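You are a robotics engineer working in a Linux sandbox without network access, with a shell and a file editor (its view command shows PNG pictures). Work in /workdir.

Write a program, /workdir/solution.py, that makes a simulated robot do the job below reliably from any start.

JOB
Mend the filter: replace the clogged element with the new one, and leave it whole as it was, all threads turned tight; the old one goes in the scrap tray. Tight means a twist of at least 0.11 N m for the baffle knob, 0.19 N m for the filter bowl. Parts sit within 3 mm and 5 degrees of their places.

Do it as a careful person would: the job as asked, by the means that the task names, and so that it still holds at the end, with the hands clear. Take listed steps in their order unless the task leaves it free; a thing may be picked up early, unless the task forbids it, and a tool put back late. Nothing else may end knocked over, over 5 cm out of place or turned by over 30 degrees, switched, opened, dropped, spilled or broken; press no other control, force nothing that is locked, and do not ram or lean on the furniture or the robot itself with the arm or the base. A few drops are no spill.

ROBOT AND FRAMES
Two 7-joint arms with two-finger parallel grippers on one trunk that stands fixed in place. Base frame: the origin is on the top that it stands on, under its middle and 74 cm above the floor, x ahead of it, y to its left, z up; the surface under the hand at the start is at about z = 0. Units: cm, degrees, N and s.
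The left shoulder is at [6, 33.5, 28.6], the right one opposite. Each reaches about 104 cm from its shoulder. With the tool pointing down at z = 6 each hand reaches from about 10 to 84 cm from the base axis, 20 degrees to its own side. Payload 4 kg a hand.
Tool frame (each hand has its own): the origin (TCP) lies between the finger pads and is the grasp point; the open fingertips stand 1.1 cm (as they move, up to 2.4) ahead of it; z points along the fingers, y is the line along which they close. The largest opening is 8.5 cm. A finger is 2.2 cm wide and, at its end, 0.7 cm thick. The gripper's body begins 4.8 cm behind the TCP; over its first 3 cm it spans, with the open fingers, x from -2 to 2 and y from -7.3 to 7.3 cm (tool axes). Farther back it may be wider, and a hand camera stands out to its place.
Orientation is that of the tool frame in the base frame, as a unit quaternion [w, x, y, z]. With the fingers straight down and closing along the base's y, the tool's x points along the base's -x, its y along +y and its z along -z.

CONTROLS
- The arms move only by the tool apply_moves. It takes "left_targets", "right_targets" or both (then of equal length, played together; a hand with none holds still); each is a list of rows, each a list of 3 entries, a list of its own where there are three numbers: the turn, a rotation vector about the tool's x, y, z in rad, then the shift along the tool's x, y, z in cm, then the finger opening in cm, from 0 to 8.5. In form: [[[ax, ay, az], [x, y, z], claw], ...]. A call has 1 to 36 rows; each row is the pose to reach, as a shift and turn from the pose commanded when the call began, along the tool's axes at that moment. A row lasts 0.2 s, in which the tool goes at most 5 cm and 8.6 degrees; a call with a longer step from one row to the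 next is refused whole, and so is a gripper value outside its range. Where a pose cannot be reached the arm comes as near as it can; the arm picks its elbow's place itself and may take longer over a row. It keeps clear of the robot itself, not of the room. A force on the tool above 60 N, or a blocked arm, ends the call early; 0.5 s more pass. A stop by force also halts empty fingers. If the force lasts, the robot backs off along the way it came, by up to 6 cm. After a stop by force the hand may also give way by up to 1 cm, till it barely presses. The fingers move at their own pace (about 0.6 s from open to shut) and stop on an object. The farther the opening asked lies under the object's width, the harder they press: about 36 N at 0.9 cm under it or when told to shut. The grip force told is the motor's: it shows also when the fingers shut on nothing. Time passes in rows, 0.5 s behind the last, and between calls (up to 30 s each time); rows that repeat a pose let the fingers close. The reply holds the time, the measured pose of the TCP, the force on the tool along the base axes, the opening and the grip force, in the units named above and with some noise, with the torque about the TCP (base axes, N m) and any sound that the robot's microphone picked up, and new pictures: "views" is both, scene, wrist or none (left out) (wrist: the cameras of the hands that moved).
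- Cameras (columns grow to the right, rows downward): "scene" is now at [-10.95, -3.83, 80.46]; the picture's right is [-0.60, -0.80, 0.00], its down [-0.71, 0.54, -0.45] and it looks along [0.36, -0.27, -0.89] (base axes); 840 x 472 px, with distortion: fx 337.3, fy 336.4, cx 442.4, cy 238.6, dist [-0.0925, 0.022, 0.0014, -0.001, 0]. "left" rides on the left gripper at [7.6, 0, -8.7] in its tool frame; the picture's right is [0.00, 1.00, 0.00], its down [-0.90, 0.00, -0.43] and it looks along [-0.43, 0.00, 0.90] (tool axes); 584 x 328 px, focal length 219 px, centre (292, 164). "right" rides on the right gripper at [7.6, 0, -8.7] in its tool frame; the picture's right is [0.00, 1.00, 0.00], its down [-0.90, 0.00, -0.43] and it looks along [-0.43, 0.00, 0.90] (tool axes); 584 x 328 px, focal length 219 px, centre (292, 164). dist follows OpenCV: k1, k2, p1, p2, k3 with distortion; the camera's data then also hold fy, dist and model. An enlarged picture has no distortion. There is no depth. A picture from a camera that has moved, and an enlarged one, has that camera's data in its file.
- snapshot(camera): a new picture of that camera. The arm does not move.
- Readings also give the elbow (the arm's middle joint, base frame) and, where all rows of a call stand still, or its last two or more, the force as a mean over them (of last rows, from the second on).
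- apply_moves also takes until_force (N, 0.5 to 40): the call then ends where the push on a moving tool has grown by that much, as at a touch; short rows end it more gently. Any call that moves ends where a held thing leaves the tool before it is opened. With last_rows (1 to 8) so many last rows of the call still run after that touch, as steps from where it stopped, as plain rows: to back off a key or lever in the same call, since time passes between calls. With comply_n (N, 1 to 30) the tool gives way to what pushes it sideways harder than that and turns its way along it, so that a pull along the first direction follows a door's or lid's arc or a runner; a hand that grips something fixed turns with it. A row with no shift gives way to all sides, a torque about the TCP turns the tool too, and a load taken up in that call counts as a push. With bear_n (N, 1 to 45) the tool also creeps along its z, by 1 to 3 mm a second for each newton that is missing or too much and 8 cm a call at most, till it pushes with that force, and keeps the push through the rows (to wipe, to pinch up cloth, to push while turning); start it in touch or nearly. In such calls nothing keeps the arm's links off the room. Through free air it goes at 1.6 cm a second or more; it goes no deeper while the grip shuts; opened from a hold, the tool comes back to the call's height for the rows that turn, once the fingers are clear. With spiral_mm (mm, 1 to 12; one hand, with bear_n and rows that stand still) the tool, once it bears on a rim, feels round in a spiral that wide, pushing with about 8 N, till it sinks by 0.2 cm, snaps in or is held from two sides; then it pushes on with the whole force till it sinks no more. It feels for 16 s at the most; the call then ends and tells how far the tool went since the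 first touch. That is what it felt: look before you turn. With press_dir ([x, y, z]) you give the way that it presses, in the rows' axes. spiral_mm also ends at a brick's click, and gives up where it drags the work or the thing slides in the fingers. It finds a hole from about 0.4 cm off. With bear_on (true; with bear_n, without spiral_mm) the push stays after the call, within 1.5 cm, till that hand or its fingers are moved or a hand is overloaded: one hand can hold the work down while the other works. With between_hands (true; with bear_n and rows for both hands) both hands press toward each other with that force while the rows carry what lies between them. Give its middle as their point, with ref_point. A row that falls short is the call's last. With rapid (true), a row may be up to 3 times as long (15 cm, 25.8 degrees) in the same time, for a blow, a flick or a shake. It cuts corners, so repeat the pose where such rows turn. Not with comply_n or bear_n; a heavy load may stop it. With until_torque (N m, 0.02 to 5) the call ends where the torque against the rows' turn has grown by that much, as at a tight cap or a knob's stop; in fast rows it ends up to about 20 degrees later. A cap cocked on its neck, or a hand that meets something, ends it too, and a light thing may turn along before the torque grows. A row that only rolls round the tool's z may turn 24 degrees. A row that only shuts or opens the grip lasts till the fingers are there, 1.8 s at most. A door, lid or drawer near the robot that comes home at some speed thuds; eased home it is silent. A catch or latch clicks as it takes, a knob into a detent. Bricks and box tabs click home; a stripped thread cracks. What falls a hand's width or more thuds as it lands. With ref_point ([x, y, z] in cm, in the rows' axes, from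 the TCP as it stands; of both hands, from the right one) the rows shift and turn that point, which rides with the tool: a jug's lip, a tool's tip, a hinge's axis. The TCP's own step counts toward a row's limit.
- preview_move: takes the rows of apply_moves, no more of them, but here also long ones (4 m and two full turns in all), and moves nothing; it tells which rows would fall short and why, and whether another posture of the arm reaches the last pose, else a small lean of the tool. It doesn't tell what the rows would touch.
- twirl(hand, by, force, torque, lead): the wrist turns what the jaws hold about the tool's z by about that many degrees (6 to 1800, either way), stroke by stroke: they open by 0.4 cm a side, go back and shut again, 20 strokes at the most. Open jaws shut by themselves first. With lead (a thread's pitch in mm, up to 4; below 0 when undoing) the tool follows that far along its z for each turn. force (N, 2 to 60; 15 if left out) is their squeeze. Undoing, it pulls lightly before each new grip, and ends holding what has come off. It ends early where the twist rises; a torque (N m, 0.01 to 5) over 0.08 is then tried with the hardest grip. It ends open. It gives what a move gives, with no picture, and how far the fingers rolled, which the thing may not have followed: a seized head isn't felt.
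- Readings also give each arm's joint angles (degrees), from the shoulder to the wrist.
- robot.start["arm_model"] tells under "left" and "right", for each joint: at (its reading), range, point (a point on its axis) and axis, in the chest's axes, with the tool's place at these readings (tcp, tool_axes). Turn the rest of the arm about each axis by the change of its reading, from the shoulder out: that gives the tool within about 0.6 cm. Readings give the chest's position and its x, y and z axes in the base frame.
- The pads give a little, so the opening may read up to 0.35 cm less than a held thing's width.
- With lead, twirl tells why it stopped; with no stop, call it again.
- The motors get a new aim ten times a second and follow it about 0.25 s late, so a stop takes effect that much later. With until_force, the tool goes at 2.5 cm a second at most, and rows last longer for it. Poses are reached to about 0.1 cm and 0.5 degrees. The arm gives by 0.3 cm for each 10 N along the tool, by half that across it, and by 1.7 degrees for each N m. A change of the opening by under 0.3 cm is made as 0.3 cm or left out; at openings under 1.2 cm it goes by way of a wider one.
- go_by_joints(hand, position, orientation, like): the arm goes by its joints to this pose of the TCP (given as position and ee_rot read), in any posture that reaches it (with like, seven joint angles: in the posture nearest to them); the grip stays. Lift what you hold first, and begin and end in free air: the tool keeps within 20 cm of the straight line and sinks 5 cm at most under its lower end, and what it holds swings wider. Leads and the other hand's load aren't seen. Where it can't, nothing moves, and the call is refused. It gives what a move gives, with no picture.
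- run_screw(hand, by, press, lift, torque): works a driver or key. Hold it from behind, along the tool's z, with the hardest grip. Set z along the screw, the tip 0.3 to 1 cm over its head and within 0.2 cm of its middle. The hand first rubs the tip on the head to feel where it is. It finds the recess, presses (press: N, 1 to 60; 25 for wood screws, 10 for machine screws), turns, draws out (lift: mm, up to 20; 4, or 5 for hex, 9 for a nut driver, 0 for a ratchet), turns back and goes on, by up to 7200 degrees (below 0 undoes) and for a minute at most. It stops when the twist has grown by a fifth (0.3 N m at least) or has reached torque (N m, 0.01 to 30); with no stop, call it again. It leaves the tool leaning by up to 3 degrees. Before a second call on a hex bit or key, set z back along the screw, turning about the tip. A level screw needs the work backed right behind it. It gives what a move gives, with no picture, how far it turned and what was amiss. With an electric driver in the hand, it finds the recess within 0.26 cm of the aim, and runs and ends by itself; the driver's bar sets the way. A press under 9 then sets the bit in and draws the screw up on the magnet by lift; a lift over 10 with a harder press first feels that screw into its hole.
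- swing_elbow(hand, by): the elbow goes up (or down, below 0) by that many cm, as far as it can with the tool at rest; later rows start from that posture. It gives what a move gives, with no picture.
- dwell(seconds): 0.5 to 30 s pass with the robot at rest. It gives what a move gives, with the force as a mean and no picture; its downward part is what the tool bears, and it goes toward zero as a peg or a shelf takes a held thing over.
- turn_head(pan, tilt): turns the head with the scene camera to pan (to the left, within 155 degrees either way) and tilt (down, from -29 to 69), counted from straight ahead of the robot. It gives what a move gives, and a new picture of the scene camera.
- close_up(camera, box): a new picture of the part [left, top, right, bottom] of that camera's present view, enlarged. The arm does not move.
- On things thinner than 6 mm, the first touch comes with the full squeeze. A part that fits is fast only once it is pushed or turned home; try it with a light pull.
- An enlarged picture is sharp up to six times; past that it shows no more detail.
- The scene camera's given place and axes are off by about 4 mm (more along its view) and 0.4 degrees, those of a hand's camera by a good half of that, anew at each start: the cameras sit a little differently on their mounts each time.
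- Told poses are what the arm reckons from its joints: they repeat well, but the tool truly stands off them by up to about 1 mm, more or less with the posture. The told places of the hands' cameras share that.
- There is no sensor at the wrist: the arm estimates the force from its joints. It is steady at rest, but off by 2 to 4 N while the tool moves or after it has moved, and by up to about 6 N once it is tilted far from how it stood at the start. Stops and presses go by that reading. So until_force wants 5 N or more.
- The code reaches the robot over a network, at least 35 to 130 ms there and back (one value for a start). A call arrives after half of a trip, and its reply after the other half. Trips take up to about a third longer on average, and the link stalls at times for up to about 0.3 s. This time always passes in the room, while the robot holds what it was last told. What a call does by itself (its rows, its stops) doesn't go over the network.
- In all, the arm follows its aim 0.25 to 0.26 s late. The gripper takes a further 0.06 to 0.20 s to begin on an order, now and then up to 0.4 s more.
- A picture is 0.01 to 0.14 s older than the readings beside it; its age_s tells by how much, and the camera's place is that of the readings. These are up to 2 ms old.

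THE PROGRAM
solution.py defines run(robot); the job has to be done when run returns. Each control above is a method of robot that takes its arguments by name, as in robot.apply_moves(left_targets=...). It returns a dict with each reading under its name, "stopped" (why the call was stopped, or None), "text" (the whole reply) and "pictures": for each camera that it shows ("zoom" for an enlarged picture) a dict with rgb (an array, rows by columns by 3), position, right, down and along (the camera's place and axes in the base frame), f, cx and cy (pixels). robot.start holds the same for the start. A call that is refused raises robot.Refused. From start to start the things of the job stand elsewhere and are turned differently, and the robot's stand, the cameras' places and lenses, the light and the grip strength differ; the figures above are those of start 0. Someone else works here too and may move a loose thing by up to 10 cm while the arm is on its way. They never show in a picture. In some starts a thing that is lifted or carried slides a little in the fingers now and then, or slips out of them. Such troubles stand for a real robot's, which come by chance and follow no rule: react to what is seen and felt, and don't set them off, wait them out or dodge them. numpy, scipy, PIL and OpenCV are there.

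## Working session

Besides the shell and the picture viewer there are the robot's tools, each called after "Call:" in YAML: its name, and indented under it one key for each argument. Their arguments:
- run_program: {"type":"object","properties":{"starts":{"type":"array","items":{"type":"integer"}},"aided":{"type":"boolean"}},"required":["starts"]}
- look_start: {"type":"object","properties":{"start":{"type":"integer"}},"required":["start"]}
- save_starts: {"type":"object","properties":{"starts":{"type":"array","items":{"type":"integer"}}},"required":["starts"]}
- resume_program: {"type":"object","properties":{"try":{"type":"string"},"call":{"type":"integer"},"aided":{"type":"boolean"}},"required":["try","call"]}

Start 0 reads:
time: 0.0
left_position: [42.79, 16.87, 36.61]
left_ee_rot: [0.0, 0.0, 1.0, 0.0]
left_wrist_force: [0.3, -0.1, 0.0]
left_wrist_torque: [0.01, -0.01, 0.01]
left_gripper_width: 8.53
left_finger_force: 0.1
left_joint angles: [0.3, 14.5, -30.9, 81.0, 7.4, 86.5, 149.1]
left_elbow: [16.19, 33.62, 69.4]
right_position: [47.48, -26.43, 33.88]
right_ee_rot: [0.001, 0.001, 1.0, 0.0]
right_wrist_force: [0.0, -0.1, 0.0]
right_wrist_torque: [0.01, 0.0, 0.0]
right_gripper_width: 8.53
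right_finger_force: 0.0
right_joint angles: [-34.3, 29.8, -71.8, 81.6, 28.2, 88.4, 144.2]
right_elbow: [22.3, -45.3, 65.41]
chest position: [0.01, 0.01, 28.59]
chest axes: [[1.0, 0.0, 0.0], [0.0, 1.0, 0.0], [0.0, 0.0, 1.0]]
head pan, tilt: [-37.2, 63.3]
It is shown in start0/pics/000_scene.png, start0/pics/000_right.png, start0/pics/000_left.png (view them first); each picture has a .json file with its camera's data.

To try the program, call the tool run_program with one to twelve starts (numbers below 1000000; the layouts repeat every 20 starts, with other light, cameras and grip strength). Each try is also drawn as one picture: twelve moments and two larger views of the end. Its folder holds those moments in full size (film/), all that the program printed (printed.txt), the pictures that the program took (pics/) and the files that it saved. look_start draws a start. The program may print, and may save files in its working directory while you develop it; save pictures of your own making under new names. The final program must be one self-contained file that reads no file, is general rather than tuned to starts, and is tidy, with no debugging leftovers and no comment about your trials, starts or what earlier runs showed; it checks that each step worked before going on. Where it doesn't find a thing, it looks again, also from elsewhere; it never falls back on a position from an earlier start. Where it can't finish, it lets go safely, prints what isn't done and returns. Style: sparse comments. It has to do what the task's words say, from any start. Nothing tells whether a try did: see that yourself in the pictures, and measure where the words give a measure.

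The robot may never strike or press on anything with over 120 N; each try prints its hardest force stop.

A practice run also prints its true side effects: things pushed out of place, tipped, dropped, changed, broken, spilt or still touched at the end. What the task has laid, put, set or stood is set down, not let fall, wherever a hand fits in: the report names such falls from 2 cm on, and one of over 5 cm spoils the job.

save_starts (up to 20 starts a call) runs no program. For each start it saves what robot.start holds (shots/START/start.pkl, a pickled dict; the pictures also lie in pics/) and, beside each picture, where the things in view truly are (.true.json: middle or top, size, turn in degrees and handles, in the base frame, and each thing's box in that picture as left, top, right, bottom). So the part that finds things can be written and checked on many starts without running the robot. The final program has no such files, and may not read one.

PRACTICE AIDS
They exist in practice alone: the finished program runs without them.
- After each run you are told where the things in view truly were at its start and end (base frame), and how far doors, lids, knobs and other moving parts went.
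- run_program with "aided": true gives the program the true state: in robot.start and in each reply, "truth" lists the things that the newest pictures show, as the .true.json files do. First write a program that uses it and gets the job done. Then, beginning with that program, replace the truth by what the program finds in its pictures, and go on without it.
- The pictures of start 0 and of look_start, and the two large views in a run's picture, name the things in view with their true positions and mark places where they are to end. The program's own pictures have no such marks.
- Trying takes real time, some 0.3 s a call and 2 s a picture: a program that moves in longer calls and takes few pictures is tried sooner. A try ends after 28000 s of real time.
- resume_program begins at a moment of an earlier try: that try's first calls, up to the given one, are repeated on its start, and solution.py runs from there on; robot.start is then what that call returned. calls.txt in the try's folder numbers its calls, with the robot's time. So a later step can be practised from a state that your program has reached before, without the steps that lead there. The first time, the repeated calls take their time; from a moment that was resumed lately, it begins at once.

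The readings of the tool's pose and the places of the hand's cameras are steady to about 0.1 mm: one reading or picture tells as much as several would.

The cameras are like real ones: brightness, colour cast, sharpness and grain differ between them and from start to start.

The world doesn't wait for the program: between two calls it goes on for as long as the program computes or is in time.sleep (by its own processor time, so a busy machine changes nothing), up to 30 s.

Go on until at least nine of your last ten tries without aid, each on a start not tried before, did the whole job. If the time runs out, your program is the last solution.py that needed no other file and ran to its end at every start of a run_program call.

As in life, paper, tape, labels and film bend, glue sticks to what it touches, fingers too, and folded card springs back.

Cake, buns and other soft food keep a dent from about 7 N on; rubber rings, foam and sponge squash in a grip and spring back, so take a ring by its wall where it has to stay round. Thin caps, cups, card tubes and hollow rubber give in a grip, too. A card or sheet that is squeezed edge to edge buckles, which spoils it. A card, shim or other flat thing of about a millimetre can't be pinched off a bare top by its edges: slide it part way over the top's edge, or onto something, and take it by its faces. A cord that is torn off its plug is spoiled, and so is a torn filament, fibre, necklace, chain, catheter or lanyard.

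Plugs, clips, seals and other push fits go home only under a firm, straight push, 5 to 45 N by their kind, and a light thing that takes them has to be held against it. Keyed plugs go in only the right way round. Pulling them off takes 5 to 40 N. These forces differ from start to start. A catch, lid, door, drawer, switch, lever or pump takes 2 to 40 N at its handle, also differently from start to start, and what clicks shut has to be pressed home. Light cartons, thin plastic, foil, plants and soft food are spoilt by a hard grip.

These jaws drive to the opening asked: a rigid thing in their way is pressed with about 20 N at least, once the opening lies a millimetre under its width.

```bash
cd /workdir && ls -laR . | head -50 && cat start0/pics/*.json
```

```text
.:
total 16
drwxr-xr-x  4 agent agent 4096 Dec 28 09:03 .
drwxr-xr-x 22 root  root  4096 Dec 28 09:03 ..
drwxr-xr-x  2 agent agent 4096 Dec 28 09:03 pics
drwxr-xr-x  3 agent agent 4096 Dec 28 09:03 start0

./pics:
total 8
drwxr-xr-x 2 agent agent 4096 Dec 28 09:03 .
drwxr-xr-x 4 agent agent 4096 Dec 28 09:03 ..

./start0:
total 12
drwxr-xr-x 3 agent agent 4096 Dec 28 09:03 .
drwxr-xr-x 4 agent agent 4096 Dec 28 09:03 ..
drwxr-xr-x 2 agent agent 4096 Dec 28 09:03 pics

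./start0/pics:
total 1188
drwxr-xr-x 2 agent agent   4096 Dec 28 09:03 .
drwxr-xr-x 3 agent agent   4096 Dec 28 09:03 ..
-rw-r--r-- 1 agent agent    191 Jan  1  1970 000_left.json
-rw-r--r-- 1 agent agent 328395 Jan  1  1970 000_left.png
-rw-r--r-- 1 agent agent    191 Jan  1  1970 000_right.json
-rw-r--r-- 1 agent agent 231208 Jan  1  1970 000_right.png
-rw-r--r-- 1 agent agent    271 Jan  1  1970 000_scene.json
-rw-r--r-- 1 agent agent 626769 Jan  1  1970 000_scene.png
{"position": [35.22, 16.76, 45.38], "right": [-0.0005, 1.0, 0.0007], "down": [0.9022, 0.0001, 0.4313], "along": [0.4313, 0.0009, -0.9022], "f": 218.7, "cx": 292.0, "cy": 164.0, "age_s": 0.02}{"position": [39.97, -26.46, 42.56], "right": [0.001, 1.0, 0.001], "down": [0.9017, -0.0013, 0.4326], "along": [0.4326, 0.0006, -0.9017], "f": 218.7, "cx": 292.0, "cy": 164.0, "age_s": 0.037}{"position": [-10.95, -3.83, 80.46], "right": [-0.6046, -0.7965, 0.0], "down": [-0.7113, 0.5399, -0.45], "along": [0.3585, -0.2721, -0.893], "f": 337.3, "cx": 442.4, "cy": 238.6, "fy": 336.4, "dist": [-0.0925, 0.022, 0.0014, -0.001, 0], "model": "radial", "age_s": 0.021}
```

View /workdir/start0/pics/000_scene.png

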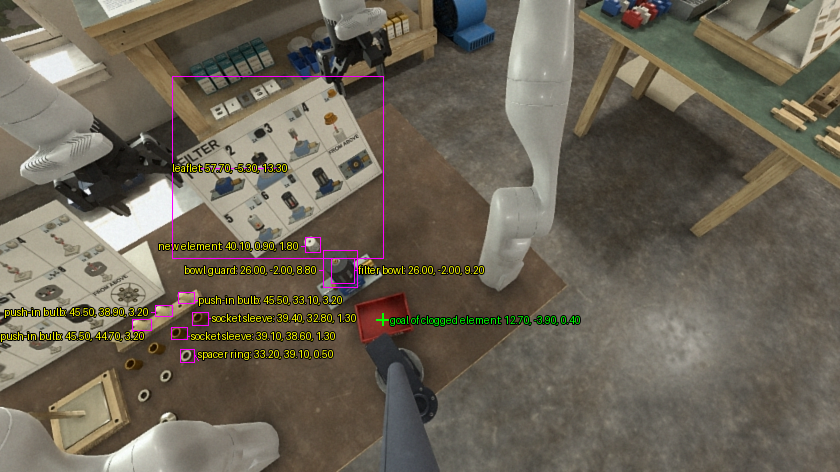

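View /workdir/start0/pics/000_right.png

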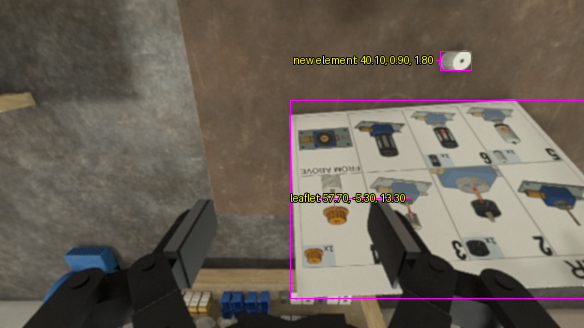

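View /workdir/start0/pics/000_left.png

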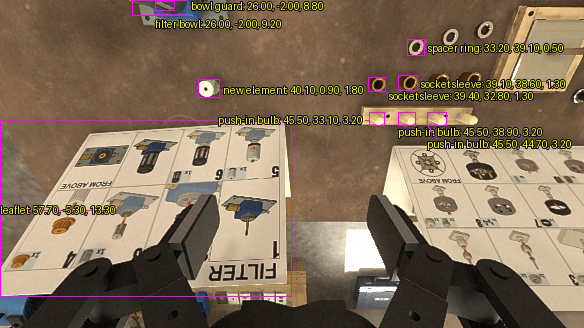

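Call:
save_starts:
  starts: [0,1,2,3,4,5,6,7,8,9,10,11,12,13,14,15,16,17,18,19]

```text
shots/0: start.pkl, pics/000_scene.true.json, pics/000_right.true.json, pics/000_left.true.json
shots/1: start.pkl, pics/000_scene.true.json, pics/000_right.true.json, pics/000_left.true.json
shots/2: start.pkl, pics/000_scene.true.json, pics/000_right.true.json, pics/000_left.true.json
shots/3: start.pkl, pics/000_scene.true.json, pics/000_right.true.json, pics/000_left.true.json
shots/4: start.pkl, pics/000_scene.true.json, pics/000_right.true.json, pics/000_left.true.json
shots/5: start.pkl, pics/000_scene.true.json, pics/000_right.true.json, pics/000_left.true.json
shots/6: start.pkl, pics/000_scene.true.json, pics/000_right.true.json, pics/000_left.true.json
shots/7: start.pkl, pics/000_scene.true.json, pics/000_right.true.json, pics/000_left.true.json
shots/8: start.pkl, pics/000_scene.true.json, pics/000_right.true.json, pics/000_left.true.json
shots/9: start.pkl, pics/000_scene.true.json, pics/000_right.true.json, pics/000_left.true.json
shots/10: start.pkl, pics/000_scene.true.json, pics/000_right.true.json, pics/000_left.true.json
shots/11: start.pkl, pics/000_scene.true.json, pics/000_right.true.json, pics/000_left.true.json
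shots/12: start.pkl, pics/000_scene.true.json, pics/000_right.true.json, pics/000_left.true.json
shots/13: start.pkl, pics/000_scene.true.json, pics/000_right.true.json, pics/000_left.true.json
shots/14: start.pkl, pics/000_scene.true.json, pics/000_right.true.json, pics/000_left.true.json
shots/15: start.pkl, pics/000_scene.true.json, pics/000_right.true.json, pics/000_left.true.json
shots/16: start.pkl, pics/000_scene.true.json, pics/000_right.true.json, pics/000_left.true.json
shots/17: start.pkl, pics/000_scene.true.json, pics/000_right.true.json, pics/000_left.true.json
shots/18: start.pkl, pics/000_scene.true.json, pics/000_right.true.json, pics/000_left.true.json
shots/19: start.pkl, pics/000_scene.true.json, pics/000_right.true.json, pics/000_left.true.json
```

```bash
cd /workdir && cat > solution.py <<'E'
import numpy as np
from PIL import Image
def run(robot):
    print(robot.start.keys())
    for k,v in robot.start.items():
        if k!='pictures': print(k, v)
    for i,b in enumerate([[170,70,390,260],[170,120,290,220],[260,70,390,170],[210,170,310,260],[290,130,390,220],[300,230,420,350],[315,245,385,300]]):
        r=robot.close_up(camera='scene',box=b)
        p=r['pictures']['zoom']
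        print({k:v for k,v in p.items() if k!='rgb'}, p['rgb'].shape)
    print(r['text'])
E
```

```text
(no output)
```

Call:
run_program:
  starts: [0]
  aided: true

```text
start 0: the program ran to its end; ended at 1 s after 7 calls; force stops 0; side effects: none; picture: runs/002_start0/film.png
truly, at the start (base frame, cm): new element middle [40.1, 0.9, 1.8], turned -91.0 degrees; filter bowl middle [26.0, -2.0, 9.2], turned -90.0 degrees; bowl guard middle [26.0, -2.0, 8.8], turned -90.0 degrees; scrap tray top [12.7, -3.9, 0.4], turned -112.0 degrees; leaflet middle [57.7, -5.3, 13.3], turned -86.0 degrees; push-in bulb middle [45.5, 33.1, 3.2], turned -90.0 degrees; socket sleeve middle [39.4, 32.8, 1.3], turned -90.0 degrees; push-in bulb middle [45.5, 38.9, 3.2], turned -90.0 degrees; socket sleeve middle [39.1, 38.6, 1.3], turned -90.0 degrees; push-in bulb middle [45.5, 44.7, 3.2], turned -90.0 degrees; spacer ring middle [33.2, 39.1, 0.5], turned -90.0 degrees
truly, at the end (base frame, cm): swirl ring middle [26.0, -2.0, 5.3], turned -90.0 degrees; new element middle [40.1, 0.9, 1.8], turned -91.0 degrees; baffle knob middle [26.0, -2.0, 10.4], turned -90.0 degrees; filter bowl middle [26.0, -2.0, 9.2], turned -90.0 degrees; bowl guard middle [26.0, -2.0, 8.8], turned -90.0 degrees; clogged element middle [26.0, -2.0, 7.8], turned -90.0 degrees; scrap tray top [12.7, -3.9, 0.4], turned -112.0 degrees; leaflet middle [57.7, -5.3, 13.3], turned -86.0 degrees; push-in bulb middle [45.5, 33.1, 3.2], turned -90.0 degrees; socket sleeve middle [39.4, 32.8, 1.3], turned -90.0 degrees; push-in bulb middle [45.5, 38.9, 3.2], turned -90.0 degrees; socket sleeve middle [39.1, 38.6, 1.3], turned -90.0 degrees; push-in bulb middle [45.5, 44.7, 3.2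], turned -90.0 degrees; spacer ring middle [33.2, 39.1, 0.5], turned -90.0 degrees
-34.32, 29.84, -71.8, 81.64, 28.23, 88.35, 144.18], 'range': [[-175.0, 175.0], [-126.0, 126.0], [-175.0, 175.0], [2.0, 145.0], [-175.0, 175.0], [-117.0, 117.0], [-175.0, 175.0]], 'point': [[6.0, -33.0, -12.83], [5.7, -33.44, 0.0], [13.98, -39.87, 18.25], [22.3, -45.31, 36.8], [38.89, -32.67, 36.53], [47.47, -26.47, 36.24], [47.48, -26.45, 19.49]], 'axis': [[0.0, 0.0, 1.0], [0.5639, 0.8259, 0.0], [-0.4109, 0.2805, -0.8675], [-0.5045, 0.7226, 0.4726], [-0.8111, -0.5843, 0.0276], [-0.5845, 0.8114, -0.0002], [-0.001, -0.0005, 1.0]], 'slides': [False, False, False, False, False, False, False], 'tcp': [47.49, -26.44, 5.29], 'tool_axes': [[-1.0, 0.001, -0.001], [0.001, 1.0, 0.0005], [0.001, 0.0005, -1.0]]}}
{'position': array([-10.95,  -3.83,  80.46]), 'right': array([-0.6046, -0.7965,  0.    ]), 'down': array([-0.7113,  0.5399, -0.45  ]), 'along': array([ 0.3585, -0.2721, -0.893 ]), 'f': 780.2, 'cx': 819.9, 'cy': 422.9, 'age_s': 0.044} (475, 840, 3)
{'position': array([-10.95,  -3.83,  80.46]), 'right': array([-0.6046, -0.7965,  0.    ]), 'down': array([-0.7113,  0.5399, -0.45  ]), 'along': array([ 0.3585, -0.2721, -0.893 ]), 'f': 1476.6, 'cx': 1395.6, 'cy': 558.1, 'age_s': 0.028} (475, 840, 3)
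{'position': array([-10.95,  -3.83,  80.46]), 'right': array([-0.6046, -0.7965,  0.    ]), 'down': array([-0.7113,  0.5399, -0.45  ]), 'along': array([ 0.3585, -0.2721, -0.893 ]), 'f': 1474.0, 'cx': 953.2, 'cy': 777.1, 'age_s': 0.045} (475, 840, 3)
{'position': array([-10.95,  -3.83,  80.46]), 'right': array([-0.6046, -0.7965,  0.    ]), 'down': array([-0.7113,  0.5399, -0.45  ]), 'along': array([ 0.3585, -0.2721, -0.893 ]), 'f': 1696.9, 'cx': 1368.4, 'cy': 363.3, 'age_s': 0.015} (475, 840, 3)
{'position': array([-10.95,  -3.83,  80.46]), 'right': array([-0.6046, -0.7965,  0.    ]), 'down': array([-0.7113,  0.5399, -0.45  ]), 'along': array([ 0.3585, -0.2721, -0.893 ]), 'f': 1713.8, 'cx': 951.2, 'cy': 569.6, 'age_s': 0.032} (475, 840, 3)
{'position': array([-10.95,  -3.83,  80.46]), 'right': array([-0.6046, -0.7965,  0.    ]), 'down': array([-0.7113,  0.5399, -0.45  ]), 'along': array([ 0.3585, -0.2721, -0.893 ]), 'f': 1300.0, 'cx': 743.9, 'cy': 34.0, 'age_s': 0.029} (475, 840, 3)
{'position': array([-10.95,  -3.83,  80.46]), 'right': array([-0.6046, -0.7965,  0.    ]), 'down': array([-0.7113,  0.5399, -0.45  ]), 'along': array([ 0.3585, -0.2721, -0.893 ]), 'f': 2862.1, 'cx': 1212.3, 'cy': -54.7, 'age_s': 0.046} (475, 840, 3)
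8.49 times; it has an f, cx and cy of its own
```

```bash
cd /workdir && ls -R runs/002_start0 && cat runs/002_start0/printed.txt | cut -c1-3000 | head -40; cat shots/0/pics/000_scene.true.json; nproc; python3 -c "import cv2,scipy,numpy;print(cv2.__version__,scipy.__version__,numpy.__version__)"; pip list 2>/dev/null
```

```text
runs/002_start0:
calls.txt
film
film.png
pics
printed.txt
solution.py

runs/002_start0/film:
00_0s.png
01_0s.png
02_0s.png
03_0s.png
04_0s.png
05_0s.png
06_1s.png
07_1s.png
08_1s.png
09_1s.png
10_1s.png
11_1s.png

runs/002_start0/pics:
000_left.json
000_left.png
000_right.json
000_right.png
000_scene.json
000_scene.png
001_zoom.json
001_zoom.png
002_zoom.json
002_zoom.png
003_zoom.json
003_zoom.png
004_zoom.json
004_zoom.png
005_zoom.json
005_zoom.png
006_zoom.json
006_zoom.png
007_zoom.json
007_zoom.png
dict_keys(['stopped', 'text', 'time', 'left_position', 'left_ee_rot', 'left_wrist_force', 'left_wrist_torque', 'left_gripper_width', 'left_finger_force', 'left_joint angles', 'left_elbow', 'right_position', 'right_ee_rot', 'right_wrist_force', 'right_wrist_torque', 'right_gripper_width', 'right_finger_force', 'right_joint angles', 'right_elbow', 'chest position', 'chest axes', 'head pan, tilt', 'truth', 'pictures', 'arm_model'])
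stopped None
text time: 0.0
left_position: [42.79, 16.87, 36.61]
left_ee_rot: [0.0, 0.0, 1.0, 0.0]
left_wrist_force: [0.3, -0.1, 0.0]
left_wrist_torque: [0.01, -0.01, 0.01]
left_gripper_width: 8.53
left_finger_force: 0.1
left_joint angles: [0.3, 14.5, -30.9, 81.0, 7.4, 86.5, 149.1]
left_elbow: [16.19, 33.62, 69.4]
right_position: [47.48, -26.43, 33.88]
right_ee_rot: [0.001, 0.001, 1.0, 0.0]
right_wrist_force: [0.0, -0.1, 0.0]
right_wrist_torque: [0.01, 0.0, 0.0]
right_gripper_width: 8.53
right_finger_force: 0.0
right_joint angles: [-34.3, 29.8, -71.8, 81.6, 28.2, 88.4, 144.2]
right_elbow: [22.3, -45.3, 65.41]
chest position: [0.01, 0.01, 28.59]
chest axes: [[1.0, 0.0, 0.0], [0.0, 1.0, 0.0], [0.0, 0.0, 1.0]]
head pan, tilt: [-37.2, 63.3]
time 0.0
left_position [42.79, 16.87, 36.61]
left_ee_rot [0.0, 0.0, 1.0, 0.0]
left_wrist_force [0.3, -0.1, 0.0]
left_wrist_torque [0.01, -0.01, 0.01]
left_gripper_width 8.53
left_finger_force 0.1
left_joint angles [0.3, 14.5, -30.9, 81.0, 7.4, 86.5, 149.1]
left_elbow [16.19, 33.62, 69.4]
right_position [47.48, -26.43, 33.88]
right_ee_rot [0.001, 0.001, 1.0, 0.0]
right_wrist_force [0.0, -0.1, 0.0]
right_wrist_torque [0.01, 0.0, 0.0]
right_gripper_width 8.53
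right_finger_force 0.0
right_joint angles [-34.3, 29.8, -71.8, 81.6, 28.2, 88.4, 144.2]
right_elbow [22.3, -45.3, 65.41]
chest position [0.01, 0.01, 28.59]
{"time_s": 0.0, "things": [{"name": "new element", "centre": [40.1, 0.9, 1.8], "size": [2.8, 2.8, 3.6], "yaw": -91.0, "tilt": 0, "foot_top_z": [0.0, 3.6], "box": [305, 237, 320, 252]}, {"name": "filter bowl", "centre": [26.0, -2.0, 9.2], "size": [4.9, 4.9, 9.2], "yaw": -90.0, "tilt": 0, "foot_top_z": [4.6, 13.8], "box": [331, 258, 354, 283]}, {"name": "bowl guard", "centre": [26.0, -2.0, 8.8], "size": [5.7, 5.7, 8.4], "yaw": -90.0, "tilt": 0, "foot_top_z": [4.6, 13.0], "box": [323, 250, 357, 287]}, {"name": "scrap tray", "top": [12.7, -3.9, 0.4], "size": [10.4, 7.4], "yaw": -112.0}, {"name": "leaflet", "centre": [57.7, -5.3, 13.3], "size": [42.0, 19.3, 26.5], "yaw": -86.0, "tilt": 0, "foot_top_z": [0.0, 26.5], "box": [172, 76, 383, 258]}, {"name": "push-in bulb", "centre": [45.5, 33.1, 3.2], "size": [1.7, 1.7, 5.0], "yaw": -90.0, "tilt": 0, "foot_top_z": [0.7, 5.7], "box": [178, 292, 194, 303]}, {"name": "socket sleeve", "centre": [39.4, 32.8, 1.3], "size": [2.4, 2.4, 2.5], "yaw": -90.0, "tilt": 0, "foot_top_z": [0.0, 2.5], "box": [192, 312, 208, 325]}, {"name": "push-in bulb", "centre": [45.5, 38.9, 3.2], "size": [1.7, 1.7, 5.0], "yaw": -90.0, "tilt": 0, "foot_top_z": [0.7, 5.7], "box": [155, 305, 172, 316]}, {"name": "socket sleeve", "centre": [39.1, 38.6, 1.3], "size": [2.4, 2.4, 2.5], "yaw": -90.0, "tilt": 0, "foot_top_z": [0.0, 2.5], "box": [171, 327, 187, 339]}, {"name": "push-in bulb", "centre": [45.5, 44.7, 3.2], "size": [1.7, 1.7, 5.0], "yaw": -90.0, "tilt": 0, "foot_top_z": [0.7, 5.7], "box": [132, 319, 151, 330]}, {"name": "spacer ring", "centre": [33.2, 39.1, 0.5], "size": [2.5, 2.5, 0.9], "yaw": -90.0, "tilt":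 0, "foot_top_z": [0.0, 0.9], "box": [180, 349, 194, 362]}]}2
4.12.0 1.16.1 2.3.5
```

View /workdir/runs/002_start0/pics/001_zoom.png

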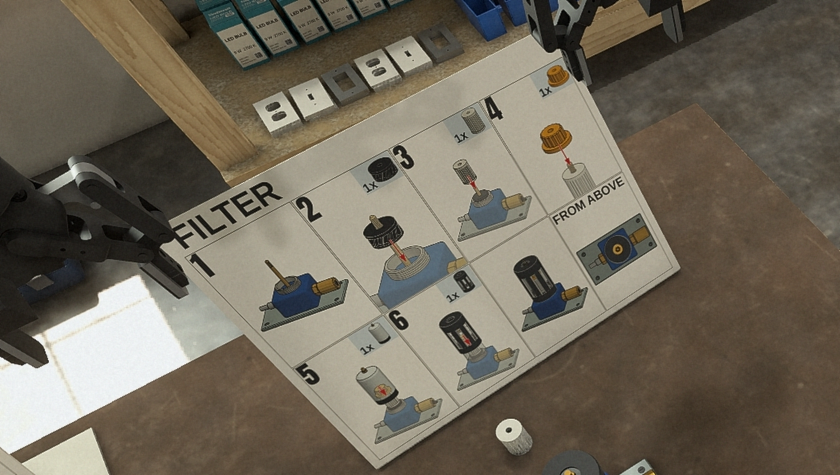

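View /workdir/runs/002_start0/pics/003_zoom.png

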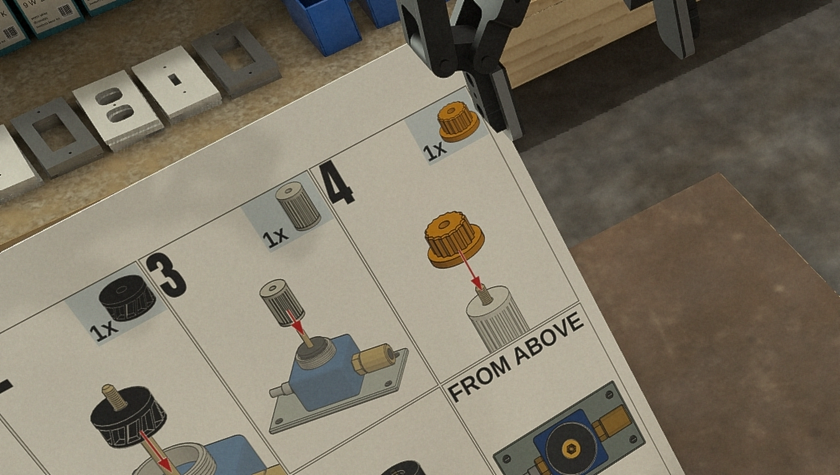

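View /workdir/runs/002_start0/pics/004_zoom.png

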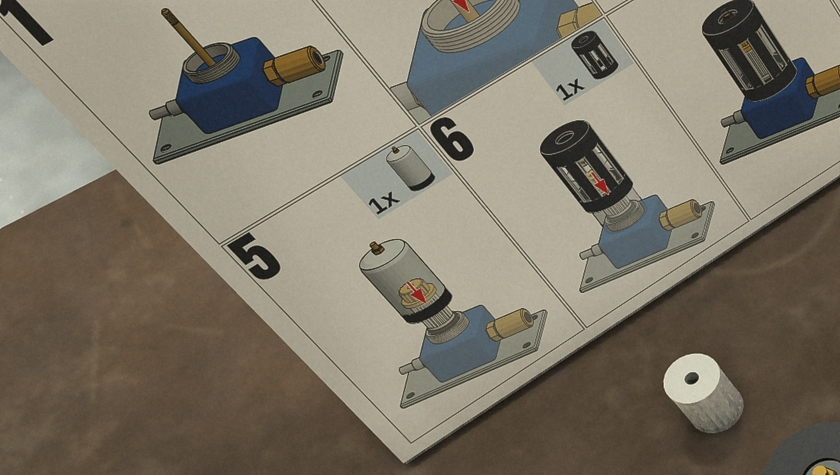

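View /workdir/runs/002_start0/pics/007_zoom.png

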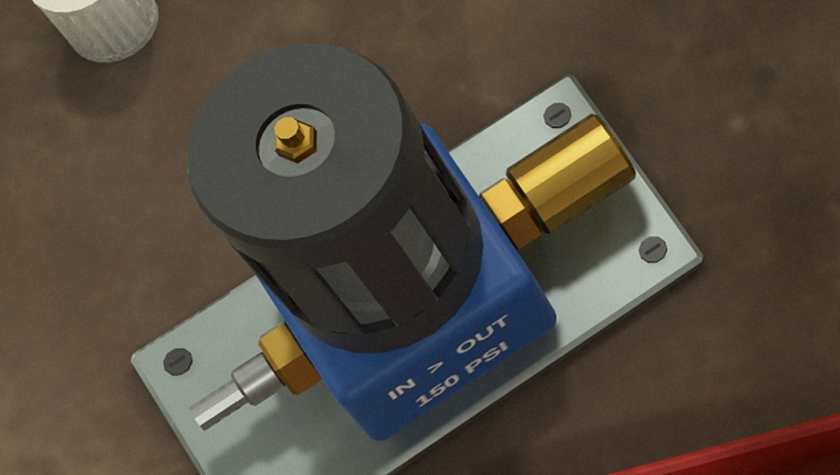

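```bash
cd /workdir && cat > /tmp/a.py <<'E'
import json,pickle,numpy as np
from PIL import Image
for s in range(20):
    st=pickle.load(open(f'shots/{s}/start.pkl','rb'))
    th={}
    for c in ['scene','left','right']:
        for t in json.load(open(f'shots/{s}/pics/000_{c}.true.json'))['things']:
            th.setdefault(t['name'],t)
    print(s, st['left_position'], st['right_position'], st['head pan, tilt'], st['chest position'], st['pictures']['scene']['position'], st['pictures']['scene']['rgb'].shape, st['pictures']['scene']['f'], st['pictures']['left']['f'])
    for n,t in th.items():
        if n in('new element','filter bowl','bowl guard','scrap tray','leaflet','clogged element','baffle knob','swirl ring'):
            print('    ',n,t.get('centre',t.get('top')),t['size'],t['yaw'],t.get('tilt'),t.get('foot_top_z'))
    print('    others:',[ (n,t.get('centre',t.get('top'))) for n,t in th.items() if n not in('new element','filter bowl','bowl guard','scrap tray','leaflet')])
for k in range(0,20,4):
    ims=[Image.open(f'shots/{s}/pics/000_scene.png') for s in range(k,k+4)]
    W=Image.new('RGB',(1680,944))
    for i,im in enumerate(ims): W.paste(im,((i%2)*840,(i//2)*472))
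    W.save(f'/tmp/sheet{k//4}.png')
E
python3 /tmp/a.py
```

```text
0 [42.79, 16.87, 36.61] [47.48, -26.43, 33.88] [-37.2, 63.3] [0.01, 0.01, 28.59] [-10.95  -3.83  80.46] (472, 840, 3) 337.3 218.7
     new element [40.1, 0.9, 1.8] [2.8, 2.8, 3.6] -91.0 0 [0.0, 3.6]
     filter bowl [26.0, -2.0, 9.2] [4.9, 4.9, 9.2] -90.0 0 [4.6, 13.8]
     bowl guard [26.0, -2.0, 8.8] [5.7, 5.7, 8.4] -90.0 0 [4.6, 13.0]
     scrap tray [12.7, -3.9, 0.4] [10.4, 7.4] -112.0 None None
     leaflet [57.7, -5.3, 13.3] [42.0, 19.3, 26.5] -86.0 0 [0.0, 26.5]
    others: [('push-in bulb', [45.5, 33.1, 3.2]), ('socket sleeve', [39.4, 32.8, 1.3]), ('spacer ring', [33.2, 39.1, 0.5])]
1 [33.37, 17.3, 37.79] [35.61, -12.12, 39.53] [9.1, 63.3] [-0.02, -0.01, 28.57] [-9.74  1.   80.46] (472, 840, 3) 437.1 218.7
     new element [28.8, 5.7, 1.8] [2.8, 2.8, 3.6] 101.0 0 [0.0, 3.6]
     baffle knob [21.0, 3.0, 10.4] [3.4, 3.4, 1.6] -90.0 0 [9.6, 11.2]
     filter bowl [21.0, 3.0, 9.2] [4.9, 4.9, 9.2] -90.0 0 [4.6, 13.8]
     bowl guard [21.0, 3.0, 8.8] [5.7, 5.7, 8.4] -90.0 0 [4.6, 13.0]
     scrap tray [22.3, -15.2, 0.4] [10.4, 7.4] -105.0 None None
     leaflet [52.0, -2.7, 13.3] [42.0, 19.3, 26.5] -74.0 0 [0.0, 26.5]
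    others: [('baffle knob', [21.0, 3.0, 10.4]), ('push-in bulb', [40.5, 38.1, 3.2]), ('socket sleeve', [34.4, 37.8, 1.3])]
2 [41.78, 19.26, 38.32] [43.4, -15.27, 31.46] [-10.8, 68.4] [-0.02, 0.02, 28.57] [-10.41  -1.06  79.93] (472, 840, 3) 431.9 218.7
     new element [12.1, 15.9, 1.8] [2.8, 2.8, 3.6] -77.0 0 [0.0, 3.6]
     filter bowl [21.0, 3.0, 9.2] [4.9, 4.9, 9.2] -90.0 0 [4.6, 13.8]
     bowl guard [21.0, 3.0, 8.8] [5.7, 5.7, 8.4] -90.0 0 [4.6, 13.0]
     scrap tray [17.6, -14.5, 0.4] [10.4, 7.4] -85.0 None None
     leaflet [51.4, 10.2, 13.3] [42.0, 19.3, 26.5] -73.0 0 [0.0, 26.5]
    others: [('push-in bulb', [40.5, 38.1, 3.2]), ('socket sleeve', [34.4, 37.8, 1.3])]
3 [37.07, 6.3, 42.07] [37.83, -26.19, 38.4] [-21.2, 62.3] [-0.01, -0.0, 28.58] [-9.98 -2.33 80.56] (472, 840, 3) 344.6 218.7
     new element [31.6, -1.5, 1.8] [2.8, 2.8, 3.6] 127.0 0 [0.0, 3.6]
     filter bowl [21.0, -7.0, 9.2] [4.9, 4.9, 9.2] -90.0 0 [4.6, 13.8]
     bowl guard [21.0, -7.0, 8.8] [5.7, 5.7, 8.4] -90.0 0 [4.6, 13.0]
     scrap tray [38.7, -18.8, 0.4] [10.4, 7.4] -66.0 None None
     leaflet [57.3, 4.1, 13.3] [42.0, 19.3, 26.5] -91.0 0 [0.0, 26.5]
    others: [('push-in bulb', [40.5, 28.1, 3.2])]
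4 [47.54, 26.37, 31.65] [44.85, -10.15, 32.29] [0.6, 62.4] [0.01, 0.01, 28.6] [-9.550e+00  7.000e-02  8.056e+01] (472, 840, 3) 386.9 218.7
     new element [31.2, 11.6, 1.8] [2.8, 2.8, 3.6] -121.0 0 [0.0, 3.6]
     filter bowl [21.0, 3.0, 9.2] [4.9, 4.9, 9.2] -90.0 0 [4.6, 13.8]
     bowl guard [21.0, 3.0, 8.8] [5.7, 5.7, 8.4] -90.0 0 [4.6, 13.0]
     scrap tray [28.7, -10.5, 0.4] [10.4, 7.4] -120.0 None None
     leaflet [50.2, -5.7, 13.3] [42.0, 19.3, 26.5] -95.0 0 [0.0, 26.5]
    others: [('push-in bulb', [40.5, 38.1, 3.2]), ('socket sleeve', [34.4, 37.8, 1.3]), ('spacer ring', [28.2, 44.1, 0.5])]
5 [46.0, 0.21, 41.82] [35.23, -29.49, 39.74] [-17.8, 68.8] [0.01, -0.0, 28.58] [-10.63  -1.73  79.89] (472, 840, 3) 331.1 218.7
     new element [36.7, 1.1, 1.8] [2.8, 2.8, 3.6] 42.0 0 [0.0, 3.6]
     filter bowl [26.0, -7.0, 9.2] [4.9, 4.9, 9.2] -90.0 0 [4.6, 13.8]
     bowl guard [26.0, -7.0, 8.8] [5.7, 5.7, 8.4] -90.0 0 [4.6, 13.0]
     scrap tray [29.2, -24.0, 0.4] [10.4, 7.4] -83.0 None None
     leaflet [55.4, -10.8, 13.3] [42.0, 19.3, 26.5] -85.0 0 [0.0, 26.5]
    others: []
6 [53.84, 7.43, 33.08] [31.01, -21.28, 40.36] [25.5, 68.8] [0.01, -0.0, 28.59] [-10.91   2.43  79.88] (472, 840, 3) 335.8 218.7
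     new element [12.0, -1.5, 1.8] [2.8, 2.8, 3.6] -111.0 0 [0.0, 3.6]
     baffle knob [26.0, -7.0, 10.4] [3.4, 3.4, 1.6] -90.0 0 [9.6, 11.2]
     filter bowl [26.0, -7.0, 9.2] [4.9, 4.9, 9.2] -90.0 0 [4.6, 13.8]
     bowl guard [26.0, -7.0, 8.8] [5.7, 5.7, 8.4] -90.0 0 [4.6, 13.0]
     scrap tray [40.9, -12.4, 0.4] [10.4, 7.4] -64.0 None None
     leaflet [61.1, -6.7, 13.3] [42.0, 19.3, 26.5] -94.0 0 [0.0, 26.5]
    others: [('baffle knob', [26.0, -7.0, 10.4]), ('push-in bulb', [45.5, 28.1, 3.2]), ('socket sleeve', [39.4, 27.8, 1.3])]
7 [45.35, 7.52, 34.54] [30.08, -22.52, 42.28] [-27.8, 60.5] [-0.01, 0.0, 28.58] [-10.1   -3.11  80.77] (472, 840, 3) 445.6 218.7
     new element [23.1, -14.9, 1.8] [2.8, 2.8, 3.6] -114.0 0 [0.0, 3.6]
     filter bowl [26.0, -2.0, 9.2] [4.9, 4.9, 9.2] -90.0 0 [4.6, 13.8]
     bowl guard [26.0, -2.0, 8.8] [5.7, 5.7, 8.4] -90.0 0 [4.6, 13.0]
     scrap tray [38.2, -16.7, 0.4] [10.4, 7.4] -79.0 None None
     leaflet [55.6, -9.3, 13.3] [42.0, 19.3, 26.5] -91.0 0 [0.0, 26.5]
    others: [('push-in bulb', [45.5, 33.1, 3.2]), ('socket sleeve', [39.4, 32.8, 1.3])]
8 [35.45, 12.58, 40.51] [47.48, -26.45, 34.77] [-37.5, 64.7] [-0.0, 0.02, 28.59] [-11.11  -3.75  80.31] (472, 840, 3) 377.0 218.7
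     new element [29.1, 10.8, 1.8] [2.8, 2.8, 3.6] 111.0 0 [0.0, 3.6]
     baffle knob [26.0, -2.0, 10.4] [3.4, 3.4, 1.6] -90.0 0 [9.6, 11.2]
     filter bowl [26.0, -2.0, 9.2] [4.9, 4.9, 9.2] -90.0 0 [4.6, 13.8]
     bowl guard [26.0, -2.0, 8.8] [5.7, 5.7, 8.4] -90.0 0 [4.6, 13.0]
     scrap tray [33.4, -25.3, 0.4] [10.4, 7.4] -123.0 None None
     leaflet [55.8, 2.0, 13.3] [42.0, 19.3, 26.5] -101.0 0 [0.0, 26.5]
    others: [('baffle knob', [26.0, -2.0, 10.4]), ('push-in bulb', [45.5, 33.1, 3.2]), ('socket sleeve', [39.4, 32.8, 1.3])]
9 [36.89, 7.69, 34.02] [32.82, -18.37, 40.48] [-9.2, 66.6] [0.0, -0.0, 28.57] [-10.17  -0.95  80.1 ] (472, 840, 3) 444.6 218.7
     new element [29.0, 9.7, 1.8] [2.8, 2.8, 3.6] -157.0 0 [0.0, 3.6]
     baffle knob [21.0, -2.0, 10.4] [3.4, 3.4, 1.6] -90.0 0 [9.6, 11.2]
     filter bowl [21.0, -2.0, 9.2] [4.9, 4.9, 9.2] -90.0 0 [4.6, 13.8]
     bowl guard [21.0, -2.0, 8.8] [5.7, 5.7, 8.4] -90.0 0 [4.6, 13.0]
     scrap tray [19.9, -22.6, 0.4] [10.4, 7.4] -62.0 None None
     leaflet [53.0, 8.4, 13.3] [42.0, 19.3, 26.5] -92.0 0 [0.0, 26.5]
    others: [('baffle knob', [21.0, -2.0, 10.4]), ('push-in bulb', [40.5, 33.1, 3.2]), ('socket sleeve', [34.4, 32.8, 1.3])]
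10 [36.64, 8.32, 34.01] [45.57, -29.72, 36.8] [-26.1, 64.5] [-0.0, -0.01, 28.6] [-10.45  -2.72  80.33] (472, 840, 3) 440.6 218.7
     new element [8.5, -3.3, 1.8] [2.8, 2.8, 3.6] -42.0 0 [0.0, 3.6]
     filter bowl [21.0, -2.0, 9.2] [4.9, 4.9, 9.2] -90.0 0 [4.6, 13.8]
     bowl guard [21.0, -2.0, 8.8] [5.7, 5.7, 8.4] -90.0 0 [4.6, 13.0]
     scrap tray [31.0, -19.4, 0.4] [10.4, 7.4] -108.0 None None
     leaflet [54.1, -3.9, 13.3] [42.0, 19.3, 26.5] -95.0 0 [0.0, 26.5]
    others: [('push-in bulb', [40.5, 33.1, 3.2]), ('socket sleeve', [34.4, 32.8, 1.3])]
11 [36.78, 7.57, 33.88] [37.69, -26.36, 33.84] [-35.1, 67.0] [0.02, 0.01, 28.58] [-11.2   -3.36  80.06] (472, 840, 3) 394.8 218.7
     swirl ring [26.0, -2.0, 5.3] [3.1, 3.1, 1.4] -90.0 0 [4.6, 6.0]
     new element [17.7, 10.1, 1.8] [2.8, 2.8, 3.6] -106.0 0 [0.0, 3.6]
     baffle knob [26.0, -2.0, 10.4] [3.4, 3.4, 1.6] -90.0 0 [9.6, 11.2]
     filter bowl [26.0, -2.0, 9.2] [4.9, 4.9, 9.2] -90.0 0 [4.6, 13.8]
     bowl guard [26.0, -2.0, 8.8] [5.7, 5.7, 8.4] -90.0 0 [4.6, 13.0]
     clogged element [26.0, -2.0, 7.8] [2.8, 2.8, 3.6] -90.0 0 [6.0, 9.6]
     scrap tray [25.9, -19.8, 0.4] [10.4, 7.4] -94.0 None None
     leaflet [54.6, 1.4, 13.3] [42.0, 19.3, 26.5] -85.0 0 [0.0, 26.5]
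    others: [('swirl ring', [26.0, -2.0, 5.3]), ('baffle knob', [26.0, -2.0, 10.4]), ('clogged element', [26.0, -2.0, 7.8]), ('push-in bulb', [45.5, 33.1, 3.2]), ('socket sleeve', [39.4, 32.8, 1.3])]
12 [42.06, 18.44, 36.85] [42.15, -18.4, 35.56] [33.2, 68.8] [-0.01, 0.01, 28.59] [-11.28   3.08  79.89] (472, 840, 3) 416.8 218.7
     new element [8.4, 6.9, 1.8] [2.8, 2.8, 3.6] -177.0 0 [0.0, 3.6]
     filter bowl [26.0, -2.0, 9.2] [4.9, 4.9, 9.2] -90.0 0 [4.6, 13.8]
     bowl guard [26.0, -2.0, 8.8] [5.7, 5.7, 8.4] -90.0 0 [4.6, 13.0]
     scrap tray [37.3, 6.1, 0.4] [10.4, 7.4] 108.0 None None
     leaflet [58.3, -9.3, 13.3] [42.0, 19.3, 26.5] -81.0 0 [0.0, 26.5]
    others: [('push-in bulb', [45.5, 33.1, 3.2]), ('socket sleeve', [39.4, 32.8, 1.3]), ('spacer ring', [33.2, 39.1, 0.5])]
13 [43.33, 15.37, 35.45] [39.52, -23.5, 38.86] [-16.9, 61.8] [0.02, 0.0, 28.58] [-9.77 -1.9  80.62] (472, 840, 3) 449.4 218.7
     new element [31.2, 6.0, 1.8] [2.8, 2.8, 3.6] 7.0 0 [0.0, 3.6]
     baffle knob [21.0, 3.0, 10.4] [3.4, 3.4, 1.6] -90.0 0 [9.6, 11.2]
     filter bowl [21.0, 3.0, 9.2] [4.9, 4.9, 9.2] -90.0 0 [4.6, 13.8]
     bowl guard [21.0, 3.0, 8.8] [5.7, 5.7, 8.4] -90.0 0 [4.6, 13.0]
     scrap tray [21.4, -21.5, 0.4] [10.4, 7.4] -128.0 None None
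     leaflet [48.4, -0.7, 13.3] [42.0, 19.3, 26.5] -84.0 0 [0.0, 26.5]
    others: [('baffle knob', [21.0, 3.0, 10.4]), ('push-in bulb', [40.5, 38.1, 3.2]), ('socket sleeve', [34.4, 37.8, 1.3])]
14 [53.78, -7.73, 29.29] [42.35, -46.24, 31.39] [-29.5, 64.5] [0.01, 0.0, 28.59] [-10.62  -3.05  80.32] (472, 840, 3) 356.3 218.7
     new element [30.2, -2.9, 1.8] [2.8, 2.8, 3.6] 152.0 0 [0.0, 3.6]
     filter bowl [21.0, -12.0, 9.2] [4.9, 4.9, 9.2] -90.0 0 [4.6, 13.8]
     bowl guard [21.0, -12.0, 8.8] [5.7, 5.7, 8.4] -90.0 0 [4.6, 13.0]
     scrap tray [26.4, -27.6, 0.4] [10.4, 7.4] -69.0 None None
     leaflet [51.3, -23.0, 13.3] [42.0, 19.3, 26.5] -98.0 0 [0.0, 26.5]
    others: [('push-in bulb', [40.5, 23.1, 3.2])]
15 [34.36, 15.33, 42.27] [42.25, -18.11, 36.92] [1.9, 62.8] [-0.02, -0.01, 28.59] [-9.61  0.21 80.51] (472, 840, 3) 344.3 218.7
     new element [29.7, -1.6, 1.8] [2.8, 2.8, 3.6] -130.0 0 [0.0, 3.6]
     baffle knob [21.0, 3.0, 10.4] [3.4, 3.4, 1.6] -90.0 0 [9.6, 11.2]
     filter bowl [21.0, 3.0, 9.2] [4.9, 4.9, 9.2] -90.0 0 [4.6, 13.8]
     bowl guard [21.0, 3.0, 8.8] [5.7, 5.7, 8.4] -90.0 0 [4.6, 13.0]
     scrap tray [19.5, -13.1, 0.4] [10.4, 7.4] -108.0 None None
     leaflet [48.2, 4.8, 13.3] [42.0, 19.3, 26.5] -94.0 0 [0.0, 26.5]
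    others: [('baffle knob', [21.0, 3.0, 10.4])]
16 [35.91, 11.15, 37.71] [44.76, -30.86, 31.42] [-23.3, 67.2] [-0.02, 0.02, 28.59] [-10.63  -2.31  80.04] (472, 840, 3) 371.1 218.7
     new element [32.7, 5.6, 1.8] [2.8, 2.8, 3.6] 122.0 0 [0.0, 3.6]
     baffle knob [26.0, -2.0, 10.4] [3.4, 3.4, 1.6] -90.0 0 [9.6, 11.2]
     filter bowl [26.0, -2.0, 9.2] [4.9, 4.9, 9.2] -90.0 0 [4.6, 13.8]
     bowl guard [26.0, -2.0, 8.8] [5.7, 5.7, 8.4] -90.0 0 [4.6, 13.0]
     scrap tray [26.0, -26.1, 0.4] [10.4, 7.4] -106.0 None None
     leaflet [54.4, -3.5, 13.3] [42.0, 19.3, 26.5] -82.0 0 [0.0, 26.5]
    others: [('baffle knob', [26.0, -2.0, 10.4]), ('push-in bulb', [45.5, 33.1, 3.2]), ('socket sleeve', [39.4, 32.8, 1.3])]
17 [49.41, 22.64, 31.47] [47.16, -27.02, 33.63] [26.0, 68.0] [-0.0, -0.01, 28.59] [-10.84   2.52  79.96] (472, 840, 3) 333.9 218.7
     new element [26.2, 10.1, 1.8] [2.8, 2.8, 3.6] -75.0 0 [0.0, 3.6]
     filter bowl [26.0, -2.0, 9.2] [4.9, 4.9, 9.2] -90.0 0 [4.6, 13.8]
     bowl guard [26.0, -2.0, 8.8] [5.7, 5.7, 8.4] -90.0 0 [4.6, 13.0]
     scrap tray [15.7, -7.5, 0.4] [10.4, 7.4] -90.0 None None
     leaflet [54.8, 2.6, 13.3] [42.0, 19.3, 26.5] -75.0 0 [0.0, 26.5]
    others: [('push-in bulb', [45.5, 33.1, 3.2]), ('socket sleeve', [39.4, 32.8, 1.3]), ('spacer ring', [33.2, 39.1, 0.5])]
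18 [36.77, 8.0, 33.92] [29.6, -23.17, 41.14] [1.5, 57.7] [0.0, -0.0, 28.57] [-9.01  0.19 81.11] (472, 840, 3) 346.0 218.7
     new element [27.9, 9.4, 1.8] [2.8, 2.8, 3.6] 144.0 0 [0.0, 3.6]
     baffle knob [16.0, -2.0, 10.4] [3.4, 3.4, 1.6] -90.0 0 [9.6, 11.2]
     filter bowl [16.0, -2.0, 9.2] [4.9, 4.9, 9.2] -90.0 0 [4.6, 13.8]
     bowl guard [16.0, -2.0, 8.8] [5.7, 5.7, 8.4] -90.0 0 [4.6, 13.0]
     scrap tray [21.0, -21.3, 0.4] [10.4, 7.4] -101.0 None None
     leaflet [47.2, -3.4, 13.3] [42.0, 19.3, 26.5] -75.0 0 [0.0, 26.5]
    others: [('baffle knob', [16.0, -2.0, 10.4]), ('push-in bulb', [35.5, 33.1, 3.2]), ('socket sleeve', [29.4, 32.8, 1.3])]
19 [32.19, 19.38, 38.01] [44.45, -11.85, 32.94] [1.4, 65.0] [0.02, -0.02, 28.59] [-9.89  0.16 80.27] (472, 840, 3) 444.4 218.7
     new element [30.1, 15.2, 1.8] [2.8, 2.8, 3.6] 180.0 0 [0.0, 3.6]
     baffle knob [21.0, 3.0, 10.4] [3.4, 3.4, 1.6] -90.0 0 [9.6, 11.2]
     filter bowl [21.0, 3.0, 9.2] [4.9, 4.9, 9.2] -90.0 0 [4.6, 13.8]
     bowl guard [21.0, 3.0, 8.8] [5.7, 5.7, 8.4] -90.0 0 [4.6, 13.0]
     scrap tray [28.1, -15.8, 0.4] [10.4, 7.4] -92.0 None None
     leaflet [55.4, 0.8, 13.3] [42.0, 19.3, 26.5] -84.0 0 [0.0, 26.5]
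    others: [('baffle knob', [21.0, 3.0, 10.4]), ('push-in bulb', [40.5, 38.1, 3.2]), ('socket sleeve', [34.4, 37.8, 1.3])]
```

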